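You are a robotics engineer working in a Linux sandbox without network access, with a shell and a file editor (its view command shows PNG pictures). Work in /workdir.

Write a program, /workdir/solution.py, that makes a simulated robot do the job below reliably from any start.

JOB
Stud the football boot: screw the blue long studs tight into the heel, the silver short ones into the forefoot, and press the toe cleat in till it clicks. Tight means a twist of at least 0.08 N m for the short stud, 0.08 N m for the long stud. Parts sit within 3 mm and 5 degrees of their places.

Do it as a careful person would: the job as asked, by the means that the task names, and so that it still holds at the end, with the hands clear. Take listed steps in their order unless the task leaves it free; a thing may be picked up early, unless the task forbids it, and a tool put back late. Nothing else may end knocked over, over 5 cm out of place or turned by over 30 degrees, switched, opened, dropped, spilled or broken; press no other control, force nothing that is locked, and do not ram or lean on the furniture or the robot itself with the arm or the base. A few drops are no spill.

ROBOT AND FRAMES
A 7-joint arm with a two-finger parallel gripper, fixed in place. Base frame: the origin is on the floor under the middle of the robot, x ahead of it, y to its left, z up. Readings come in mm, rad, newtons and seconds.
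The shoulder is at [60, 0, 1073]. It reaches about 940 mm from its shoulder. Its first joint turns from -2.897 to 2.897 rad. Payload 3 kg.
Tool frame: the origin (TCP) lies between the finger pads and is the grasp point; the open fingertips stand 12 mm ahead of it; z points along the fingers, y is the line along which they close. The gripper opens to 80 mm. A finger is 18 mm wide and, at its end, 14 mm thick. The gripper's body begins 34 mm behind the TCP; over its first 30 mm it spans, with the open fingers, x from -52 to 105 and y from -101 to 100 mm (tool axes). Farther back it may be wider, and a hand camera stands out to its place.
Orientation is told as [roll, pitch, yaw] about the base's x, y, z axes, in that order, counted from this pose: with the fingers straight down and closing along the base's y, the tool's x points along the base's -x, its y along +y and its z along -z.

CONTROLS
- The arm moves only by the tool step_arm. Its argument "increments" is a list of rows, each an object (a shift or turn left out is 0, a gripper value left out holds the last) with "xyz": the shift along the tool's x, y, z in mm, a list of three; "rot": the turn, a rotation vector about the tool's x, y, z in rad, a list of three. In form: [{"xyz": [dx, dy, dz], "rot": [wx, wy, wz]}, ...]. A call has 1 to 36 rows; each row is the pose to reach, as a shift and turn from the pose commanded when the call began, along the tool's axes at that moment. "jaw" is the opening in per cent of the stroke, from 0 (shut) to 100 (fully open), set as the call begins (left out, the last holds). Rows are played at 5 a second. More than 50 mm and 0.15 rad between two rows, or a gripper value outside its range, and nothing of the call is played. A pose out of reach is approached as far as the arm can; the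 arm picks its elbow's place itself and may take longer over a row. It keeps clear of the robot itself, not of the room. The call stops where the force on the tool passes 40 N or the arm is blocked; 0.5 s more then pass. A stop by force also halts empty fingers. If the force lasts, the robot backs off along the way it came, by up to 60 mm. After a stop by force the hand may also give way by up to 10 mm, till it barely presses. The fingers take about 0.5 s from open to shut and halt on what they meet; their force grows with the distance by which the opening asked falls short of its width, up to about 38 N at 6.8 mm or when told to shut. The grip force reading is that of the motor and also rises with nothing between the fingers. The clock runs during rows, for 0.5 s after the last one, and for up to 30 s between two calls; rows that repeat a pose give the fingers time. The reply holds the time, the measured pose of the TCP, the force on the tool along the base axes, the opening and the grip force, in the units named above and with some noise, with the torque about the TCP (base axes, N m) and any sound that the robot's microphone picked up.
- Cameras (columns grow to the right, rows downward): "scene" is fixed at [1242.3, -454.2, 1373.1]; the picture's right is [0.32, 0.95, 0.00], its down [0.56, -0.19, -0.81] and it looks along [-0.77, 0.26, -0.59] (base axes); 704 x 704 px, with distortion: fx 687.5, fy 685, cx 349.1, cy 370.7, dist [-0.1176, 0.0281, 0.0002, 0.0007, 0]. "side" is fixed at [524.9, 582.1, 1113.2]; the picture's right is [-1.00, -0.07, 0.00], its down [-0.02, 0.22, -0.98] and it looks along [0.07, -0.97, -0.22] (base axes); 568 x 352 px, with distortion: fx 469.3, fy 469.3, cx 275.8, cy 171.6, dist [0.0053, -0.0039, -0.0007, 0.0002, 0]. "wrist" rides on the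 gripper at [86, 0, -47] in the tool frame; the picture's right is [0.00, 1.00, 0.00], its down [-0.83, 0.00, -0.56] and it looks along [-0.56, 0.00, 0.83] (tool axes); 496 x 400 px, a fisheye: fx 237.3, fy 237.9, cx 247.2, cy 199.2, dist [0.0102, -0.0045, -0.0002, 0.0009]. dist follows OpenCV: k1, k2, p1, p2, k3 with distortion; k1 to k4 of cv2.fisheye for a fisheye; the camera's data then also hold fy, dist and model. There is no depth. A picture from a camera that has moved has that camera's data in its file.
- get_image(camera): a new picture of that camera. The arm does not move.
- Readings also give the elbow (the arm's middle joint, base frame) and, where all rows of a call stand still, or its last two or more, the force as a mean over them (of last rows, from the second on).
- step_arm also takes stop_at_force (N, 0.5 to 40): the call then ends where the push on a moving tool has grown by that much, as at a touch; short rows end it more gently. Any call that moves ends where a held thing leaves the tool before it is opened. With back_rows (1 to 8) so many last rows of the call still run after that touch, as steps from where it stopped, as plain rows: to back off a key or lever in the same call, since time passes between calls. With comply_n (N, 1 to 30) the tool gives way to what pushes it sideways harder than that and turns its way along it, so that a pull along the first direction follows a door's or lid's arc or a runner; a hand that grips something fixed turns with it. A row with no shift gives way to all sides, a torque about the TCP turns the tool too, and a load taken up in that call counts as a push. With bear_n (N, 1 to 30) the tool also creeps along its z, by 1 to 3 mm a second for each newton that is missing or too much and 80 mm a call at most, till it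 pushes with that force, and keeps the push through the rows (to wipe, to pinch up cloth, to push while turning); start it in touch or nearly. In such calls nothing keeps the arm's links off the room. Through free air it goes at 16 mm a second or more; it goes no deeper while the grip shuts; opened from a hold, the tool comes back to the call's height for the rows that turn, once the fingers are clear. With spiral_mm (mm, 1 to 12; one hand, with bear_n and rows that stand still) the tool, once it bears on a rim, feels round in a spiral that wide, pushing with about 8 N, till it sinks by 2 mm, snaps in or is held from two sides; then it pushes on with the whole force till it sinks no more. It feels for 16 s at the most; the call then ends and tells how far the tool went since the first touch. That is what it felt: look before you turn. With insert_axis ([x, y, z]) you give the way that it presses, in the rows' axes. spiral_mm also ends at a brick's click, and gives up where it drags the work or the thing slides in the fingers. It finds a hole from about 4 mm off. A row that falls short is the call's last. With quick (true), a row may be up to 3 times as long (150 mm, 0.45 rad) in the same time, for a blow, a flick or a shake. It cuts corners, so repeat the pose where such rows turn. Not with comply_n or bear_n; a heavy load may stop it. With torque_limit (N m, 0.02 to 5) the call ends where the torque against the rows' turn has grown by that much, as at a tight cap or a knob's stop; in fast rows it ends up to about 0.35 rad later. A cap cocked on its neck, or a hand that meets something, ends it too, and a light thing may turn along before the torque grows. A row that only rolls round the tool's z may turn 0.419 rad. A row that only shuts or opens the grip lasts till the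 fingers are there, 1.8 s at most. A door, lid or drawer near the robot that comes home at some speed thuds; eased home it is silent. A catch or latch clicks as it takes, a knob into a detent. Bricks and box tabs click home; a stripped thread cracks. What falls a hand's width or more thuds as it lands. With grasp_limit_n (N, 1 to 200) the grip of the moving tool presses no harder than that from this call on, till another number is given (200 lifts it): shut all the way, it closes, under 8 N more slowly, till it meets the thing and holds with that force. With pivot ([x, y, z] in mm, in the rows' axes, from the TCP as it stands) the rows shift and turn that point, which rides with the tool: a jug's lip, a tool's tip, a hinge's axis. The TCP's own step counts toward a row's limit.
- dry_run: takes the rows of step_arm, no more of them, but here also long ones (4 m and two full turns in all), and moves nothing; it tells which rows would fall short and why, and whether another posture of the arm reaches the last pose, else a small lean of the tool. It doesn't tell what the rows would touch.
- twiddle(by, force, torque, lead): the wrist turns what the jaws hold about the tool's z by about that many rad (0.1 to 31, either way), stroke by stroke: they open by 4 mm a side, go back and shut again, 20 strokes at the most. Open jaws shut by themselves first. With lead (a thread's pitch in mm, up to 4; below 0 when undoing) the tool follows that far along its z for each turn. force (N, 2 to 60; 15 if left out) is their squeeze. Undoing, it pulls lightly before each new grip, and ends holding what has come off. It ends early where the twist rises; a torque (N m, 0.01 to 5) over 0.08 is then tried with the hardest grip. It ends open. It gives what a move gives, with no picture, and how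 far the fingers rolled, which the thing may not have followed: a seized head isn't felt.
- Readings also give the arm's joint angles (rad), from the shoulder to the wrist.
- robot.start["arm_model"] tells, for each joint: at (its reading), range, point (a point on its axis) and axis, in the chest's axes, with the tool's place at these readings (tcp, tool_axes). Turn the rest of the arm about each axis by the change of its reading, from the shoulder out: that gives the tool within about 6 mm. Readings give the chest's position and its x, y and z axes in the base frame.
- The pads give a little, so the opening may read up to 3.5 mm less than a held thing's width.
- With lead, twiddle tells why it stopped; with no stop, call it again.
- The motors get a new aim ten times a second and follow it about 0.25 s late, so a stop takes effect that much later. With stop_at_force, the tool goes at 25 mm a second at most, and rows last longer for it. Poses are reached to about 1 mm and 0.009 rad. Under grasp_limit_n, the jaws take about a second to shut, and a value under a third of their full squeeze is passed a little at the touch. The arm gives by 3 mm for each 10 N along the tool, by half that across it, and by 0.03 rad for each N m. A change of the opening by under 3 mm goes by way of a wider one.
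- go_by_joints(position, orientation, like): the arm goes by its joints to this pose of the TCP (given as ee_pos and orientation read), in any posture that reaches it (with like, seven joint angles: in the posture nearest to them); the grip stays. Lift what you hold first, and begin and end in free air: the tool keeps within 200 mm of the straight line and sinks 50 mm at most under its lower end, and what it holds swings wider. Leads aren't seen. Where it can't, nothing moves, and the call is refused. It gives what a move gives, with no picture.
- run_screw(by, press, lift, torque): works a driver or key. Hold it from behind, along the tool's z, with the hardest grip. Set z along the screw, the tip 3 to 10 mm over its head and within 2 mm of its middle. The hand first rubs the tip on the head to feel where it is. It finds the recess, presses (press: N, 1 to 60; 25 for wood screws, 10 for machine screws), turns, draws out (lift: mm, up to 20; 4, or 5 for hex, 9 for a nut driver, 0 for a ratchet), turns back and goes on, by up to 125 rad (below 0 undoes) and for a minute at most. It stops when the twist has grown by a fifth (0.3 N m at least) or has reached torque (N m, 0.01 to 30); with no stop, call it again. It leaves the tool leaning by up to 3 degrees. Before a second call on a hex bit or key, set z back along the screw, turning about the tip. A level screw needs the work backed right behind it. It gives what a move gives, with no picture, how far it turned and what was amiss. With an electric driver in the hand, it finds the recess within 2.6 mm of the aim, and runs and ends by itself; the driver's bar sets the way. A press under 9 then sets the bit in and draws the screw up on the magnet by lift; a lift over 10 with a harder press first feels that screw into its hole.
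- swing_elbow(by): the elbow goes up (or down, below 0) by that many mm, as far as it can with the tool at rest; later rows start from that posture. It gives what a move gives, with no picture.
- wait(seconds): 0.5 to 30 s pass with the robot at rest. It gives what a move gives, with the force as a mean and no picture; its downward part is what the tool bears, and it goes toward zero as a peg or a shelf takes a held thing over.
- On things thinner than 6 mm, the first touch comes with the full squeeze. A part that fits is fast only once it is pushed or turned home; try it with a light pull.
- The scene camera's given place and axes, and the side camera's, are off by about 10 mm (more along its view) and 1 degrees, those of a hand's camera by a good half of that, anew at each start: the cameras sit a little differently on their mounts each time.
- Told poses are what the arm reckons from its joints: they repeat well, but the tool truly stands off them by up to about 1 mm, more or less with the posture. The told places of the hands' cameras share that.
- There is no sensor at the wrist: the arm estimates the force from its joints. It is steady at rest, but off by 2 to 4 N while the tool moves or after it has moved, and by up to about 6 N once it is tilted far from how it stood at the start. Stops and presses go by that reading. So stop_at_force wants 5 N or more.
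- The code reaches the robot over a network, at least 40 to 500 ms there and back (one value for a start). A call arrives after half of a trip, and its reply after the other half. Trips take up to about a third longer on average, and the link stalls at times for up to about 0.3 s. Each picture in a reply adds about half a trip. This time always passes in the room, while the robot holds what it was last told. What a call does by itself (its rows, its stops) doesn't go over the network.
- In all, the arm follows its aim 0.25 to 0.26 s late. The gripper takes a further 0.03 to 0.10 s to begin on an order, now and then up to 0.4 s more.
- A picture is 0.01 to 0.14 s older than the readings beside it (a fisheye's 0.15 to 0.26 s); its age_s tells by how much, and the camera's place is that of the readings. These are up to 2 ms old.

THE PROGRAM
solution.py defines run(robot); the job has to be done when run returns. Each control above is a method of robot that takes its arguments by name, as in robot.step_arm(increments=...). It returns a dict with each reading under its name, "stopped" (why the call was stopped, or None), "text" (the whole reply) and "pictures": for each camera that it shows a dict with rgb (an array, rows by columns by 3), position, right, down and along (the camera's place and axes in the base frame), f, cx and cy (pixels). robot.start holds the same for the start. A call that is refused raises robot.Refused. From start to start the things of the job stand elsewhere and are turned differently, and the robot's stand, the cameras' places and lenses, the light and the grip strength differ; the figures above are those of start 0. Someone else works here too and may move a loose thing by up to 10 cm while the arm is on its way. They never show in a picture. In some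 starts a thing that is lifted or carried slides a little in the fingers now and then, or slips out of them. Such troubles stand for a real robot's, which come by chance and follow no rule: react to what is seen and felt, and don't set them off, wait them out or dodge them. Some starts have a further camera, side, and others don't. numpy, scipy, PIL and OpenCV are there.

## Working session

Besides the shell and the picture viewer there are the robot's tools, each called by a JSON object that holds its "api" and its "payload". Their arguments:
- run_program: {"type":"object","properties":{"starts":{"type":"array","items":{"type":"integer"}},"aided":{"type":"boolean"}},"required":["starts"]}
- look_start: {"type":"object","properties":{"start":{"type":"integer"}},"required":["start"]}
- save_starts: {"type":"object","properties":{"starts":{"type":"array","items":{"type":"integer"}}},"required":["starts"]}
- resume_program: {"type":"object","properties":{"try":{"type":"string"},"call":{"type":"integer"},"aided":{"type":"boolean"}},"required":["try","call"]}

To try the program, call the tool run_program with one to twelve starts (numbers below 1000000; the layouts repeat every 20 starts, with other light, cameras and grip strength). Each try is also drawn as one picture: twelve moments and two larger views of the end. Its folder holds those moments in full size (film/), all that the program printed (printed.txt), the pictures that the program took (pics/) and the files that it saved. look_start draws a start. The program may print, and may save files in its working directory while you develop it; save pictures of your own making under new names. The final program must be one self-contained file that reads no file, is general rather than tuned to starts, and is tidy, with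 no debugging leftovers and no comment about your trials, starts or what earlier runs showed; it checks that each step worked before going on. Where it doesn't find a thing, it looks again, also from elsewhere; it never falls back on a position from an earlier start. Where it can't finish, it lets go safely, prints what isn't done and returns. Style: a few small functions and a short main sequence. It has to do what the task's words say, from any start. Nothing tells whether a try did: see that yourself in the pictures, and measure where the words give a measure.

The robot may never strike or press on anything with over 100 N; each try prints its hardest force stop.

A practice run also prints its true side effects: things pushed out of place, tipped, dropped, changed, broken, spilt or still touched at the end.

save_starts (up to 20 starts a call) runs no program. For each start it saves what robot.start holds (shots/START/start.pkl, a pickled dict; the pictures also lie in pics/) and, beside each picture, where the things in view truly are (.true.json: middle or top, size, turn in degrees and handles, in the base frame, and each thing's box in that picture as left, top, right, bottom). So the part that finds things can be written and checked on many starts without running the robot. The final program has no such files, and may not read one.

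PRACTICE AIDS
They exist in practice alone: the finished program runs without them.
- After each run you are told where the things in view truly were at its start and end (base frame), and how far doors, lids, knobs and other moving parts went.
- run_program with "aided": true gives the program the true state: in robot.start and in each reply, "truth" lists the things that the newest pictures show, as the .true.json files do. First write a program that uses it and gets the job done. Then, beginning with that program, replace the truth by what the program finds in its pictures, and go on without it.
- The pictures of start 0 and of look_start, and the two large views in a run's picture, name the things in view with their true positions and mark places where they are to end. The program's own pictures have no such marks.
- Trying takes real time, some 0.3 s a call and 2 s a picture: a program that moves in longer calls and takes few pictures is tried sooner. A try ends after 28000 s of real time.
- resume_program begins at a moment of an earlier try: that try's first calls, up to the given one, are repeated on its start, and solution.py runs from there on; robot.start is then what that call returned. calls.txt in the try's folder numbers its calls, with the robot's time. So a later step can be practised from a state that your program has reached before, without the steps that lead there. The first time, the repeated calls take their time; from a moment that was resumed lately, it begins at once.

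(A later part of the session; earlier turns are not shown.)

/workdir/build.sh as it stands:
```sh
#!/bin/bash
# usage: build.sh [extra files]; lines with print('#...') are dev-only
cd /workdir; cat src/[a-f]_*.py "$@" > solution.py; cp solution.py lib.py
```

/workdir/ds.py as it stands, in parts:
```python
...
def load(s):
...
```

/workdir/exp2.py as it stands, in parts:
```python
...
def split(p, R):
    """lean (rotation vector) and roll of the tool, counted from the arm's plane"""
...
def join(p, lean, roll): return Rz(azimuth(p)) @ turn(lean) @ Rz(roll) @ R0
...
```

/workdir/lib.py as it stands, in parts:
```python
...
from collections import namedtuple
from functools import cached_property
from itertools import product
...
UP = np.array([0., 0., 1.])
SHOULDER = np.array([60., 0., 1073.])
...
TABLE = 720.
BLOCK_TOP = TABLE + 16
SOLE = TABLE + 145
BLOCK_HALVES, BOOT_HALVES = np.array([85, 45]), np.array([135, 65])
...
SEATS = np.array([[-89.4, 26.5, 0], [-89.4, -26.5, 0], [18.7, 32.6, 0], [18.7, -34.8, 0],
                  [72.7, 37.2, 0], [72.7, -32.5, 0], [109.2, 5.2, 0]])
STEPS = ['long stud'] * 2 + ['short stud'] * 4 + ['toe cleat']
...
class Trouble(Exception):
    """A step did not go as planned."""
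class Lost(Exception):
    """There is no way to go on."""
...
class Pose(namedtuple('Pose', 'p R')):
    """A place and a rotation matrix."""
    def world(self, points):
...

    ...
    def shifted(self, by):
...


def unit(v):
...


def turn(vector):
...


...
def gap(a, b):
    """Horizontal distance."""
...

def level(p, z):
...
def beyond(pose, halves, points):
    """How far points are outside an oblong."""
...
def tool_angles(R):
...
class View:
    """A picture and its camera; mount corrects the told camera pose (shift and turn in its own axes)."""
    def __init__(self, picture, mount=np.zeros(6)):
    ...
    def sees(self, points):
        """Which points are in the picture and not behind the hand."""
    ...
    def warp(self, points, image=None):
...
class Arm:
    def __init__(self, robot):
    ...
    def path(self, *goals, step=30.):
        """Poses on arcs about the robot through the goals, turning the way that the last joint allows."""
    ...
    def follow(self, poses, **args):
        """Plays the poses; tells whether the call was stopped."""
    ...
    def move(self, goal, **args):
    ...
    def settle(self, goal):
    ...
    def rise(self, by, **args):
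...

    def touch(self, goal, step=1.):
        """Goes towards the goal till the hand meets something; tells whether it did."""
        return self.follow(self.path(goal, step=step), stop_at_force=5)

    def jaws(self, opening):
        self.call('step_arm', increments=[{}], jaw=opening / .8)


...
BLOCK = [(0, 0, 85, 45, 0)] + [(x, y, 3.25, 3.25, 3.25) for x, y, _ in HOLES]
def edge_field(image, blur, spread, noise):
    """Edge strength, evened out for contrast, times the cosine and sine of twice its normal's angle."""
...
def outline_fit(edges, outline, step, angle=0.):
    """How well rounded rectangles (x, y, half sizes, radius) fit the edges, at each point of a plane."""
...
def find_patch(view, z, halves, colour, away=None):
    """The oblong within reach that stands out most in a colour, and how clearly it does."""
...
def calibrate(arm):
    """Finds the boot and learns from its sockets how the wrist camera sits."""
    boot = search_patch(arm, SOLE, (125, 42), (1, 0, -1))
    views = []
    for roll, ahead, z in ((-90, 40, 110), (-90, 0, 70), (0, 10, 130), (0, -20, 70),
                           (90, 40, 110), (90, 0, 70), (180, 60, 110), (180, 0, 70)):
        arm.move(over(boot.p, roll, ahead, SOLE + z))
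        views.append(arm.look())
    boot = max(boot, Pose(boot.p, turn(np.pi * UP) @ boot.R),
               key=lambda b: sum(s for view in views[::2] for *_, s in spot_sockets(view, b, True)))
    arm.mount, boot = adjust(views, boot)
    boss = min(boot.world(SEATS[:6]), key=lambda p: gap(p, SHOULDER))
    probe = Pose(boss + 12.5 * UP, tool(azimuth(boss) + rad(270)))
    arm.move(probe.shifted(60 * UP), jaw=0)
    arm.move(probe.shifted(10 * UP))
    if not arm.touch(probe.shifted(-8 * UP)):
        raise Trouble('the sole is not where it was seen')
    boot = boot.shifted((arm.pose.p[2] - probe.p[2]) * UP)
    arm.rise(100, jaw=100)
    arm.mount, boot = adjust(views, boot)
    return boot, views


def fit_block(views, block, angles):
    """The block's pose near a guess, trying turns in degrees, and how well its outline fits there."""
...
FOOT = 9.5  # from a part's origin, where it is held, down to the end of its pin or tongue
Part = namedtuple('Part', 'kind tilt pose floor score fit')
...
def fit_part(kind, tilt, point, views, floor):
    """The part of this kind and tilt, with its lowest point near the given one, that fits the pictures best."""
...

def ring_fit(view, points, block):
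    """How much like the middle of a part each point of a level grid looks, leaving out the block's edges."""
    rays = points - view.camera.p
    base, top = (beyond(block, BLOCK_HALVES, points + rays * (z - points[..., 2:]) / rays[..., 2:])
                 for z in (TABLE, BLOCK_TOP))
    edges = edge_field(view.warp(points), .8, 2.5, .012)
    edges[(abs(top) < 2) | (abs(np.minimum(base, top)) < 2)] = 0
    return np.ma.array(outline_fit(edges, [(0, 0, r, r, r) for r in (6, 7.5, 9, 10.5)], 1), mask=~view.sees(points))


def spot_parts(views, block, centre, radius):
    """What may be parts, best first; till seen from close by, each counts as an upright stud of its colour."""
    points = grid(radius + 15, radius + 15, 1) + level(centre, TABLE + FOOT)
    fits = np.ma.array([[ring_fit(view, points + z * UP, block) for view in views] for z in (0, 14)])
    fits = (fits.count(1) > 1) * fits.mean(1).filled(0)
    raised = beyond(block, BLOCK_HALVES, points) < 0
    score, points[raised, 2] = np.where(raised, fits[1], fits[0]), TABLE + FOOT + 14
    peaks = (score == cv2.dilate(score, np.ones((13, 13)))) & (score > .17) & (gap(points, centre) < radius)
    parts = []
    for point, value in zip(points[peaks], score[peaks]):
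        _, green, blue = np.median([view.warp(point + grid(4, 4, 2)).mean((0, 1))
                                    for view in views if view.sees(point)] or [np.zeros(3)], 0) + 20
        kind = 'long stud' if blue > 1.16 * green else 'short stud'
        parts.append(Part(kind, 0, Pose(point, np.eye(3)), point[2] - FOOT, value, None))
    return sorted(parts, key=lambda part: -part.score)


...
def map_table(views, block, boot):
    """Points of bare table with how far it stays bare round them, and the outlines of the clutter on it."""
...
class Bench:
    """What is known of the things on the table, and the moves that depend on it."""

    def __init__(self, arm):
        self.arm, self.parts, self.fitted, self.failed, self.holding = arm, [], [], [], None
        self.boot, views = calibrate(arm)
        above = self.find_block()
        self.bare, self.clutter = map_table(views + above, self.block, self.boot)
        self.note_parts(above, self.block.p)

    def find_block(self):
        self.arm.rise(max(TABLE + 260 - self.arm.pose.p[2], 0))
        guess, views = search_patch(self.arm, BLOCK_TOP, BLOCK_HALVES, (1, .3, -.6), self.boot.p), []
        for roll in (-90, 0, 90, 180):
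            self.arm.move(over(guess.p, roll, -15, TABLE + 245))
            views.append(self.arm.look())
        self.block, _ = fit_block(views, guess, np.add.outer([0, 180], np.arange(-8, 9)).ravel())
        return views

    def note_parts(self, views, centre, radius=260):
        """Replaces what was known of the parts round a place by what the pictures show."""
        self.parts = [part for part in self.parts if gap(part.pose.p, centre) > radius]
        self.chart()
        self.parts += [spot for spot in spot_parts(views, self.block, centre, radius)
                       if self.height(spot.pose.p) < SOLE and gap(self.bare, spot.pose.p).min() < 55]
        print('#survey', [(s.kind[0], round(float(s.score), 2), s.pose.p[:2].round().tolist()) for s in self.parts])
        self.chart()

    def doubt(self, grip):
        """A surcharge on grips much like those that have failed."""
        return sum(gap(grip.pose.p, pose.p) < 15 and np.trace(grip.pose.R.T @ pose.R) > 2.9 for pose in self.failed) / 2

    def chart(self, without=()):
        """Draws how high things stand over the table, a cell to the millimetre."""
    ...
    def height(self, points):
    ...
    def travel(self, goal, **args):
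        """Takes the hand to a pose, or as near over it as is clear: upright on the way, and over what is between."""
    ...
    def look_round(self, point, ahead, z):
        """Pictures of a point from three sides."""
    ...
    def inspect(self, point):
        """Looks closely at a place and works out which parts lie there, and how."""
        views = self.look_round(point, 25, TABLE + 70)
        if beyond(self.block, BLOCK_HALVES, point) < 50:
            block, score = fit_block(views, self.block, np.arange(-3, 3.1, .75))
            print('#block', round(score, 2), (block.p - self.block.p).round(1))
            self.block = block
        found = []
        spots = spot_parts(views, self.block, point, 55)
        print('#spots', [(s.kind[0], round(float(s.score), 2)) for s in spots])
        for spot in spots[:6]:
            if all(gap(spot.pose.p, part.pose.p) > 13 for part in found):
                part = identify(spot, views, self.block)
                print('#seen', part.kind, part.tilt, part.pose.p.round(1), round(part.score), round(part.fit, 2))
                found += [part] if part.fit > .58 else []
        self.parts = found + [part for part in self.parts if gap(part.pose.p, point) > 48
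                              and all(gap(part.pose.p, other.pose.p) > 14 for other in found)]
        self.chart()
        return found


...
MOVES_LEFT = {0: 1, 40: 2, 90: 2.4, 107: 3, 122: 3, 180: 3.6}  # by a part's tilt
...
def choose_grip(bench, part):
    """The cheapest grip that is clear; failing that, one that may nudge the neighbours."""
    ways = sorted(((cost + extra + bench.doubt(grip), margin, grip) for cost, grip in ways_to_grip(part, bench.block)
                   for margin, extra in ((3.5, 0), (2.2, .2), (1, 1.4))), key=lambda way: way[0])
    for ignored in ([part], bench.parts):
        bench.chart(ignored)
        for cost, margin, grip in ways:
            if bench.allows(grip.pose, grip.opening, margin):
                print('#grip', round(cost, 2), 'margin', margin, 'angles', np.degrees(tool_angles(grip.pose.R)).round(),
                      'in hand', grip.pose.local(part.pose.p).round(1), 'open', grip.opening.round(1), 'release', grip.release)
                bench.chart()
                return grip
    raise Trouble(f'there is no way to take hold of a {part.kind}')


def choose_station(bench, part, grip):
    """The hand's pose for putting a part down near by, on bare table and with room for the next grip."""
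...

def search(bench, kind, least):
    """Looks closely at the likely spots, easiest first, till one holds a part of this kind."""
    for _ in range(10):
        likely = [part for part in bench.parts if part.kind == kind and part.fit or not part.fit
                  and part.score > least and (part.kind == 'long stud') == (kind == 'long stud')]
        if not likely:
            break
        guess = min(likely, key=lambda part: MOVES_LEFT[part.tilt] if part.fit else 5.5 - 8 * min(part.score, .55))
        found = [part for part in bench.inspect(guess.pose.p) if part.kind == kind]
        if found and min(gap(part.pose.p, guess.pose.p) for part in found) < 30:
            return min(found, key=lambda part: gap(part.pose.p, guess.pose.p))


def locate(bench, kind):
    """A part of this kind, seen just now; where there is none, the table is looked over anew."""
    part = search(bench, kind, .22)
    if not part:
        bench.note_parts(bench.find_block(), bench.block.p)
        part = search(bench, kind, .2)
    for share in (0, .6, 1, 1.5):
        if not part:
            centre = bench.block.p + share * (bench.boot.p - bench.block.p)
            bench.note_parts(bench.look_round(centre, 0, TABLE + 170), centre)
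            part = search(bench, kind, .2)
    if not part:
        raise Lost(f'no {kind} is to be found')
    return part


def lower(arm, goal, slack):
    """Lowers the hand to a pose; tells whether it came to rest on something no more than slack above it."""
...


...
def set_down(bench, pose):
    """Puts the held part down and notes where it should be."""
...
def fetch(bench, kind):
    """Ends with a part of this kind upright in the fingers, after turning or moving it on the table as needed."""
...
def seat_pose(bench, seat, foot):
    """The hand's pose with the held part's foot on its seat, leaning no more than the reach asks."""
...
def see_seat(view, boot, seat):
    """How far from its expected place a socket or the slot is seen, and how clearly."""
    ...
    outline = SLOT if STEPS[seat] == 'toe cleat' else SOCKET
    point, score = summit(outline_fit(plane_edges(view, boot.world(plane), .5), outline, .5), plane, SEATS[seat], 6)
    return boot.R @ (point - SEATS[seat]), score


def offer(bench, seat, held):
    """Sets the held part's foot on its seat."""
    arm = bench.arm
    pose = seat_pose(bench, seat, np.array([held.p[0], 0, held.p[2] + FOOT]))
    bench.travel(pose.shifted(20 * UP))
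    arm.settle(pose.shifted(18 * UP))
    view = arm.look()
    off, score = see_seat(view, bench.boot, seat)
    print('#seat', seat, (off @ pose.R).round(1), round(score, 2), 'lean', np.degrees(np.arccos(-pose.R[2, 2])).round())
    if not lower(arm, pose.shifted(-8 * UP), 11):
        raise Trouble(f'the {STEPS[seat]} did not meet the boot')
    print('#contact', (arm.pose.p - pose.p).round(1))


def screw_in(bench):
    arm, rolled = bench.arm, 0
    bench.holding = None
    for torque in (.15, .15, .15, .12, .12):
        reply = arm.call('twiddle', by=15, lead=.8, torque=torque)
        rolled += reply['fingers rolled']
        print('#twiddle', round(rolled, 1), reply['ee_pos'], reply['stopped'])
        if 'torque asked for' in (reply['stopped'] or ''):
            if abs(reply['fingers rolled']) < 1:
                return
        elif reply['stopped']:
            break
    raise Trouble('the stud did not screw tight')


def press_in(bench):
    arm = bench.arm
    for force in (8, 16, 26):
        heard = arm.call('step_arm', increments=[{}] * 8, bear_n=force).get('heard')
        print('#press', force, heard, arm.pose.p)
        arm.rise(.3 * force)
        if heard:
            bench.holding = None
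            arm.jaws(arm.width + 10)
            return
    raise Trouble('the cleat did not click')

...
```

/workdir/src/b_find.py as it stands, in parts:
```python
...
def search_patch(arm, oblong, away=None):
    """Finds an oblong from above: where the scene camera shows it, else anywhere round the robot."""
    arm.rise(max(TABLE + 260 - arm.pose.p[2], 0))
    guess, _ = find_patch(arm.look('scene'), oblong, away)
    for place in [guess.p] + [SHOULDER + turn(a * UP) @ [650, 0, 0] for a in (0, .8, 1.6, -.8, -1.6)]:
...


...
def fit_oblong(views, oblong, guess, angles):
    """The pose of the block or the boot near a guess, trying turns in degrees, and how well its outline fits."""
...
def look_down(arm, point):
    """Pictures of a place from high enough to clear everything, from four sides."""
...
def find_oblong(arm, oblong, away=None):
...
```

```bash
cd /workdir && cat > ed.py <<'EOF'
def sub(f,a,b):
    f='src/'+{'a':'a_base','b':'b_find','c':'c_parts','d':'d_bench','e':'e_plan','f':'f_job'}[f]+'.py'
    s=open(f).read(); assert s.count(a)==1,(f,s.count(a),a); open(f,'w').write(s.replace(a,b))
def between(f,a,b,new):
    f='src/'+{'a':'a_base','b':'b_find','c':'c_parts','d':'d_bench','e':'e_plan','f':'f_job'}[f]+'.py'
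    s=open(f).read(); i=s.index(a); j=s.index(b,i) if b else len(s); open(f,'w').write(s[:i]+new+s[j:])
EOF
python - <<'EOF'
from ed import *
sub('a',"""    def touch(self, goal, step=1.):""","""    def clear(self):
        \"\"\"Rises above everything on the table.\"\"\"
        if self.pose.p[2] < TABLE + 240:
            self.rise(TABLE + 250 - self.pose.p[2])

    def touch(self, goal, step=1.):""")
sub('b',"    arm.rise(max(TABLE + 260 - arm.pose.p[2], 0))\n","    arm.clear()\n")
sub('b',"""    views = []
    for roll in (-90, 0, 90, 180):""","""    views = []
    arm.clear()
    for roll in (-90, 0, 90, 180):""")
between('c','def ring_fit','def spot_parts','''def ring_fit(view, points, block, boot):
    """How much like the middle of a part each point of a level grid looks, leaving out the block and the boot."""
    rays = points - view.camera.p
    base, top, upper, sole = (beyond(pose, halves, points + rays * (z - points[..., 2:]) / rays[..., 2:])
                              for pose, halves, heights in ((block, BLOCK_HALVES, (TABLE, BLOCK_TOP)),
                                                            (boot, BOOT.halves, (SOLE - 70, SOLE))) for z in heights)
    edges = edge_field(view.warp(points), .8, 2.5, .012)
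    edges[(abs(top) < 2) | (abs(np.minimum(base, top)) < 2)] = 0
    hidden = ~view.sees(points) | (view.camera.p[2] > SOLE) & (np.minimum(upper, sole) < 12)
    return np.ma.array(outline_fit(edges, [(0, 0, r, r, r) for r in (6, 7.5, 9, 10.5)], 1), mask=hidden)


''')
sub('c',"def spot_parts(views, block, centre, radius):","def spot_parts(views, block, boot, centre, radius):")
sub('c',"points + z * UP, block) for","points + z * UP, block, boot) for")
sub('c',"        parts.append(Part(kind, 0, Pose(point","        print('#hue', round(value, 2), round(blue / green, 2)) if value > .3 else 0\n        parts.append(Part(kind, 0, Pose(point")
between('d','    def __init__(self, arm):','    def doubt','''    def __init__(self, arm):
        self.arm, self.parts, self.fitted, self.failed, self.holding = arm, [], [], [], None
        self.boot, views = calibrate(arm)
        self.block, above = find_oblong(arm, BLOCK, self.boot.p)
        self.bare, self.clutter = map_table(views + above, self.block, self.boot)
        self.note_parts(above, self.block.p)

    def survey(self, centre=None):
        """Looks the table over anew, round the block or round another place."""
        if centre is None:
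            self.block, views = find_oblong(self.arm, BLOCK, self.boot.p)
            self.note_parts(views, self.block.p)
        else:
            self.note_parts(look_down(self.arm, centre), centre)

    def note_parts(self, views, centre, radius=260):
        """Replaces what was known of the parts round a place by what the pictures show."""
        self.parts = [part for part in self.parts if gap(part.pose.p, centre) > radius]
        self.chart()
        self.parts += [spot for spot in spot_parts(views, self.block, self.boot, centre, radius)
                       if self.height(spot.pose.p) < SOLE and gap(self.bare, spot.pose.p).min() < 55]
        print('#survey', ' '.join(f'{s.kind[0]}{s.score:.2f}@{s.pose.p[0]:.0f},{s.pose.p[1]:.0f}' for s in self.parts if s.score > .2))
        self.chart()

''')
sub('d',"""            block, score = fit_block(views, self.block, np.arange(-3, 3.1, .75))
            print('#block', round(score, 2), (block.p - self.block.p).round(1))
            self.block = block
""","""            block, score = fit_oblong(views, BLOCK, self.block, np.arange(-3, 3.1, .75))
            print('#block', round(score, 2), (block.p - self.block.p).round(1))
            if score < .25:
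                raise Trouble('the block is not where it was')
            self.block = block
""")
sub('d',"spot_parts(views, self.block, point, 55)","spot_parts(views, self.block, self.boot, point, 55)")
sub('e',"""    raise Trouble(f'there is no way to take hold of a {part.kind}')""","""    bench.failed.append(part.pose)
    raise Trouble(f'there is no way to take hold of a {part.kind}')""")
between('f','def search(','def lower(','''def search(bench, kind, least):
    """Looks closely at the likely spots, easiest first, till one holds a part of this kind."""
    def effort(part):
        failures = sum(gap(part.pose.p, pose.p) < 15 for pose in bench.failed)
        return failures + (MOVES_LEFT[part.tilt] if part.fit else 5.5 - 8 * min(part.score, .55))

    for _ in range(10):
        likely = [part for part in bench.parts if part.kind == kind and part.fit or not part.fit
                  and part.score > least and (part.kind == 'long stud') == (kind == 'long stud')]
        if not likely:
            break
        guess = min(likely, key=effort).pose.p
        found = [part for part in bench.inspect(guess) if part.kind == kind and gap(part.pose.p, guess) < 30]
        if found:
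            return min(found, key=lambda part: gap(part.pose.p, guess))


def locate(bench, kind):
    """A part of this kind, seen just now; where there is none, the table is looked over anew."""
    part = search(bench, kind, .22)
    for share, least in ((0, .21), (.5, .22), (1, .22), (0, .17), (-.4, .2), (1.4, .2)):
        if not part:
            bench.survey(bench.block.p + share * (bench.boot.p - bench.block.p) if share else None)
            part = search(bench, kind, least)
    if not part:
        raise Lost(f'no {kind} is to be found')
    return part


''')
between('f','def offer(',None,'''def offer(bench, seat, held):
    """Sets the held part's foot on its seat."""
    arm, foot = bench.arm, np.array([held.p[0], 0, held.p[2] + FOOT])
    pose = seat_pose(bench, seat, foot)
    bench.travel(pose.shifted(20 * UP))
    arm.settle(pose.shifted(18 * UP))
    off, score = see_seat(arm.look(), bench.boot, seat)
    print('#seat', seat, (off @ pose.R).round(1), round(score, 2), 'lean', np.degrees(np.arccos(-pose.R[2, 2])).round())
    if score < .3:
        raise Trouble(f'the seat for the {STEPS[seat]} is not where it was')
    bench.boot, pose = bench.boot.shifted(off), pose.shifted(off)
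    if not lower(arm, pose.shifted(-8 * UP), 11):
        raise Trouble(f'the {STEPS[seat]} did not meet the boot')
    print('#contact', ((arm.pose.p - pose.p) @ pose.R).round(1))
    return pose


def screw_in(bench, pose):
    arm = bench.arm
    if bench.holding:
        reply = arm.call('step_arm', increments=[{}] * 3, bear_n=7, spiral_mm=5)
        print('#spiral', ((arm.pose.p - pose.p) @ pose.R).round(1), reply['stopped'])
        if 'sank' not in (reply['stopped'] or ''):
            raise Trouble('the stud did not find its socket')
        bench.holding = None
        if gap(arm.pose.p, pose.p) > 2:
            arm.jaws(arm.width + 6)
            arm.settle(Pose(level(pose.p, arm.pose.p[2]), pose.R))
    for torque in (.15, .15, .15, .14, .12, .12, .1):
        reply = arm.call('twiddle', by=15, lead=.8, torque=torque)
        print('#twiddle', reply['fingers rolled'], reply.get('strokes'), ((arm.pose.p - pose.p) @ pose.R).round(1), reply['stopped'])
        if 'torque asked for' in (reply['stopped'] or ''):
            if abs(reply['fingers rolled']) < 2:
                return
        elif reply['stopped']:
            break
    raise Trouble('the stud did not screw tight')


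def press_in(bench, pose):
    arm = bench.arm
    arm.jaws(0)
    for force, feel in ((8, dict(spiral_mm=4)), (16, {}), (26, {})):
        reply = arm.call('step_arm', increments=[{}] * 8, bear_n=force, **feel)
        print('#press', force, reply.get('heard'), ((arm.pose.p - pose.p) @ pose.R).round(1), reply['stopped'])
        if not reply['stopped']:
            arm.rise(.3 * force)
        if reply.get('heard'):
            bench.holding = None
            arm.jaws(arm.width + 10)
            return
    raise Trouble('the cleat did not click')


def look_at_seat(bench, seat):
    """The part that stands on a seat, if there is one, and how far it is from home."""
    kind, point = STEPS[seat], bench.boot.world(SEATS[seat])
    bench.arm.rise(30)
    views = bench.look_round(point, 25, SOLE + 65)
    tries = [(fit_part(kind, 0, point + (proud - 5.7) * UP, views, point[2]), proud) for proud in (-1.5, 0, 1.5, 3, 4.5)]
    print('#seated', [(round(part.score), round(float(part.fit), 2)) for part, _ in tries], (tries[1][0].pose.p - point).round(1))
    part, proud = max(tries, key=lambda found: found[0].score)
    return (part, proud) if part.fit > .58 else (None, np.inf)


def take_on_seat(bench, seat, proud):
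    """Sets the open fingers round a part that stands on its seat."""
    pose = seat_pose(bench, seat, np.array([0, 0, 10 + FOOT])).shifted((proud - 5.7) * UP)
    bench.travel(pose.shifted(20 * UP), jaw=35)
    lower(bench.arm, pose, 1)
    return pose


def let_go(bench):
    """Leaves the fingers empty and clear."""
    arm = bench.arm
    if bench.holding and arm.width > 5 and not arm.follow(arm.path(arm.pose.shifted(25 * UP)), stop_at_force=12):
        part, grip = bench.holding
        as_it_was = grip._replace(release=np.degrees(tool_angles(grip.pose.R)[1]), rest=part.tilt)
        set_down(bench, choose_station(bench, part, as_it_was))
    bench.holding = None
    arm.jaws(max(arm.width, 20) + 5)
    arm.rise(30)


def fit(bench, seat):
    """Fetches a part and fits it; after trouble, it looks at how things stand and goes on from there."""
    kind, arm, offered = STEPS[seat], bench.arm, False
    for attempt in range(14):
        try:
            part = None
            if attempt:
                let_go(bench)
                place = arm.pose.p
                if offered:
                    bench.find_boot()
                    part, proud = look_at_seat(bench, seat)
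                if not part:
                    bench.survey(place if gap(place, bench.block.p) > 150 else None)
            if part:
                pose = take_on_seat(bench, seat, proud)
            else:
                offered, held = False, fetch(bench, kind)
                offered = True
                pose = offer(bench, seat, held)
            (press_in if kind == 'toe cleat' else screw_in)(bench, pose)
            part, proud = look_at_seat(bench, seat)
            if proud > 2:
                raise Trouble(f'the {kind} is not home')
            return bench.fitted.append(part)
        except Trouble as trouble:
            print(f'Trying again: {trouble}.')
            print('#', arm.state['ee_pos'], arm.state['gripper_width'], arm.state['stopped'])
    raise Lost(f'the {kind} would not go in')


def get_ready(arm):
    for last in (False, False, True):
        try:
            arm.clear()
            arm.move(Pose(SHOULDER + 550 * unit(level(arm.pose.p - SHOULDER, 0)), arm.pose.R))
            arm.call('swing_elbow', by=200)
            return Bench(arm)
        except Trouble as trouble:
            print('#', trouble)
            if last:
                raise


def run(robot):
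    arm, bench, done = Arm(robot), None, 0
    try:
        bench = get_ready(arm)
        for seat in range(len(STEPS)):
            fit(bench, seat)
            bench.chart()
            done += 1
        print('The boot is studded.')
    except (Trouble, Lost, robot.Refused) as trouble:
        print(f'Not done: {", ".join(STEPS[done:])} ({trouble}).')
    with suppress(Trouble, robot.Refused):
        if bench and bench.holding:
            let_go(bench)
        arm.clear()
''')
sub('d',"    def survey(self, centre=None):","""    def find_boot(self):
        boot, _ = find_oblong(self.arm, BOOT)
        if gap(boot.world(SEATS), self.boot.world(SEATS)).max() > 3:
            self.boot = boot
            self.chart()

    def survey(self, centre=None):""")
sub('a',"from functools import","from contextlib import suppress\nfrom functools import")
EOF
cat > x_dev.py <<'EOF'


# ---- dev logging
import pickle,time,sys,resource
LOG=[]; _print=print; ARM=[]; DEV=open('dev.txt','w'); NC=[0]; EXTRA={}
def print(*a):
    head=f"{ARM[0].state['clock']:.0f}s c{NC[0]}" if ARM else ''
    _print(head,*a,file=DEV,flush=True)
    if not str(a[0]).startswith('#'): _print(head,*a,flush=True)
_call=Arm.call
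def call(self,control,**args):
    if not ARM: ARM.append(self)
    NC[0]+=1
    r=_call(self,control,**args)
    if r.get('heard'): print('#heard',r['heard'])
    if r['stopped'] and ('stop_at_force' not in args or 'left' in r['stopped']) and control!='twiddle' and 'spiral_mm' not in args: print('#stopped',r['stopped'][:80],r['ee_pos'],r['gripper_width'])
    return r
Arm.call=call
def look(self,camera='wrist'):
    NC[0]+=1
    r=self.robot.get_image(camera=camera); pic=r['pictures'][camera]
    v=View(pic,self.mount) if camera=='wrist' else View(pic)
    f=sys._getframe(1)
    LOG.append(dict(pic={**pic,'rgb':None},cam=camera,pose=tuple(self.pose),mount=self.mount,truth=r.get('truth'),width=self.width,call=NC[0],who=f.f_code.co_name+'/'+f.f_back.f_code.co_name,extra=EXTRA.copy()))
    return v
Arm.look=look
_take=take
def take(bench,part,grip):
    held=_take(bench,part,grip); EXTRA.update(held=tuple(held),kind=part.kind,boot=tuple(bench.boot),block=tuple(bench.block),release=grip.release); bench.arm.look(); return held
_run=run
def run(robot):
    t=time.time()
    try: _run(robot)
    finally: pickle.dump(LOG,open('log.pkl','wb')); print('real',round(time.time()-t),'cpu',round(time.process_time()),'MB',resource.getrusage(0).ru_maxrss//1024)
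EOF
./build.sh x_dev.py; cat src/[a-f]_*.py > lib.py; python -m pyflakes solution.py 2>&1 | head; cat > t9.py <<'EOF'
import pickle,time,resource
from lib import *
for s in (81,86):
    L=pickle.load(open(f'runs/025_start{s}/log.pkl','rb'))
    V=lambda e,m: View({**e['pic'],'rgb':cv2.imdecode(e['pic']['rgb'],1)},m)
    mount=L[-1]['mount']; boot=Pose(*L[-1]['extra']['boot']); block=Pose(*L[-1]['extra']['block'])
    t=time.time()
    vs=[V(L[i],mount) for i in (2,4,6,8)]
    g,_=find_patch(V(L[1],mount),BOOT,None)
    b,sc=fit_oblong(vs,BOOT,g,np.add.outer([0, 180], np.arange(-8, 9)).ravel())
    print(s,sc,(b.world(SEATS)-boot.world(SEATS)).round(1)[[0,6]],time.time()-t)
    vs=[V(L[i],mount) for i in (12,13,14,15)]
    print([(p.kind[0],round(float(p.score),2)) for p in spot_parts(vs,block,boot,block.p,260)][:12],time.time()-t)
    vs=[V(L[i],mount) for i in (16,17,18)]
    print('block',[round(fit_oblong(vs,BLOCK,Pose(block.p+d,turn(a*UP)@block.R),np.arange(-3,3.1,.75))[1],2) for d,a in (([0,0,0],0),([50,0,0],0),([0,60,0],.3),([5,5,0],.5))])
print(resource.getrusage(0).ru_maxrss//1024)
EOF
python t9.py | grep -v '#hue'
```

```text
python3.13: No module named pyflakes
81 0.7416979 [[ 0.4 -0.3 -0.1]
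 [-0.5  0.1 -0.3]] 6.886663198471069
[('s', 0.97), ('s', 0.7), ('l', 0.61), ('s', 0.53), ('l', 0.44), ('s', 0.39), ('s', 0.39), ('s', 0.37), ('s', 0.32), ('s', 0.29), ('s', 0.28), ('s', 0.23)] 8.594299793243408
block [np.float32(0.71), np.float32(0.12), np.float32(0.07), np.float32(0.06)]
86 0.67012095 [[-0.   0.8  0.3]
 [ 1.  -0.8 -0.5]] 6.278414011001587
[('s', 0.65), ('l', 0.57), ('s', 0.52), ('s', 0.46), ('s', 0.45), ('l', 0.41), ('s', 0.35), ('s', 0.28), ('s', 0.26), ('s', 0.26), ('s', 0.24), ('s', 0.23)] 8.372972011566162
block [np.float32(0.82), np.float32(0.35), np.float32(0.07), np.float32(0.09)]
205
```

```bash
cd /workdir && python - <<'EOF'
from ed import *
sub('a',"jaw=opening / .8)","jaw=min(opening / .8, 100))")
sub('f',"""                offered, held = False, fetch(bench, kind)
""","""                offered = False
                held = fetch(bench, kind)
""")
sub('f',"plane, SEATS[seat], 6)","plane, SEATS[seat], 9)")
EOF
./build.sh x_dev.py; cat src/[a-f]_*.py > lib.py; cat > chk.py <<'EOF'
# poor man's undefined-name check
import ast,sys,builtins,symtable
src=open('solution.py').read(); top=symtable.symtable(src,'s','exec')
g={s.get_name() for s in top.get_symbols() if s.is_assigned() or s.is_imported() or s.is_namespace()}|set(dir(builtins))
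used=set()
def walk(t):
    for s in t.get_symbols():
        if s.is_referenced() and (s.is_global() or t is top):
            used.add(s.get_name())
            if s.get_name() not in g: print('undefined',s.get_name(),'in',t.get_name())
    for c in t.get_children(): walk(c)
walk(top); print('unused',sorted(g-used-set(dir(builtins))))
print('long lines',[i+1 for i,l in enumerate(src.split('\n')) if len(l)>120 and "print('#" not in l][:20])
EOF
python chk.py
```

```text
unused ['_']
long lines [653, 774, 979, 1088, 1093, 1098]
```

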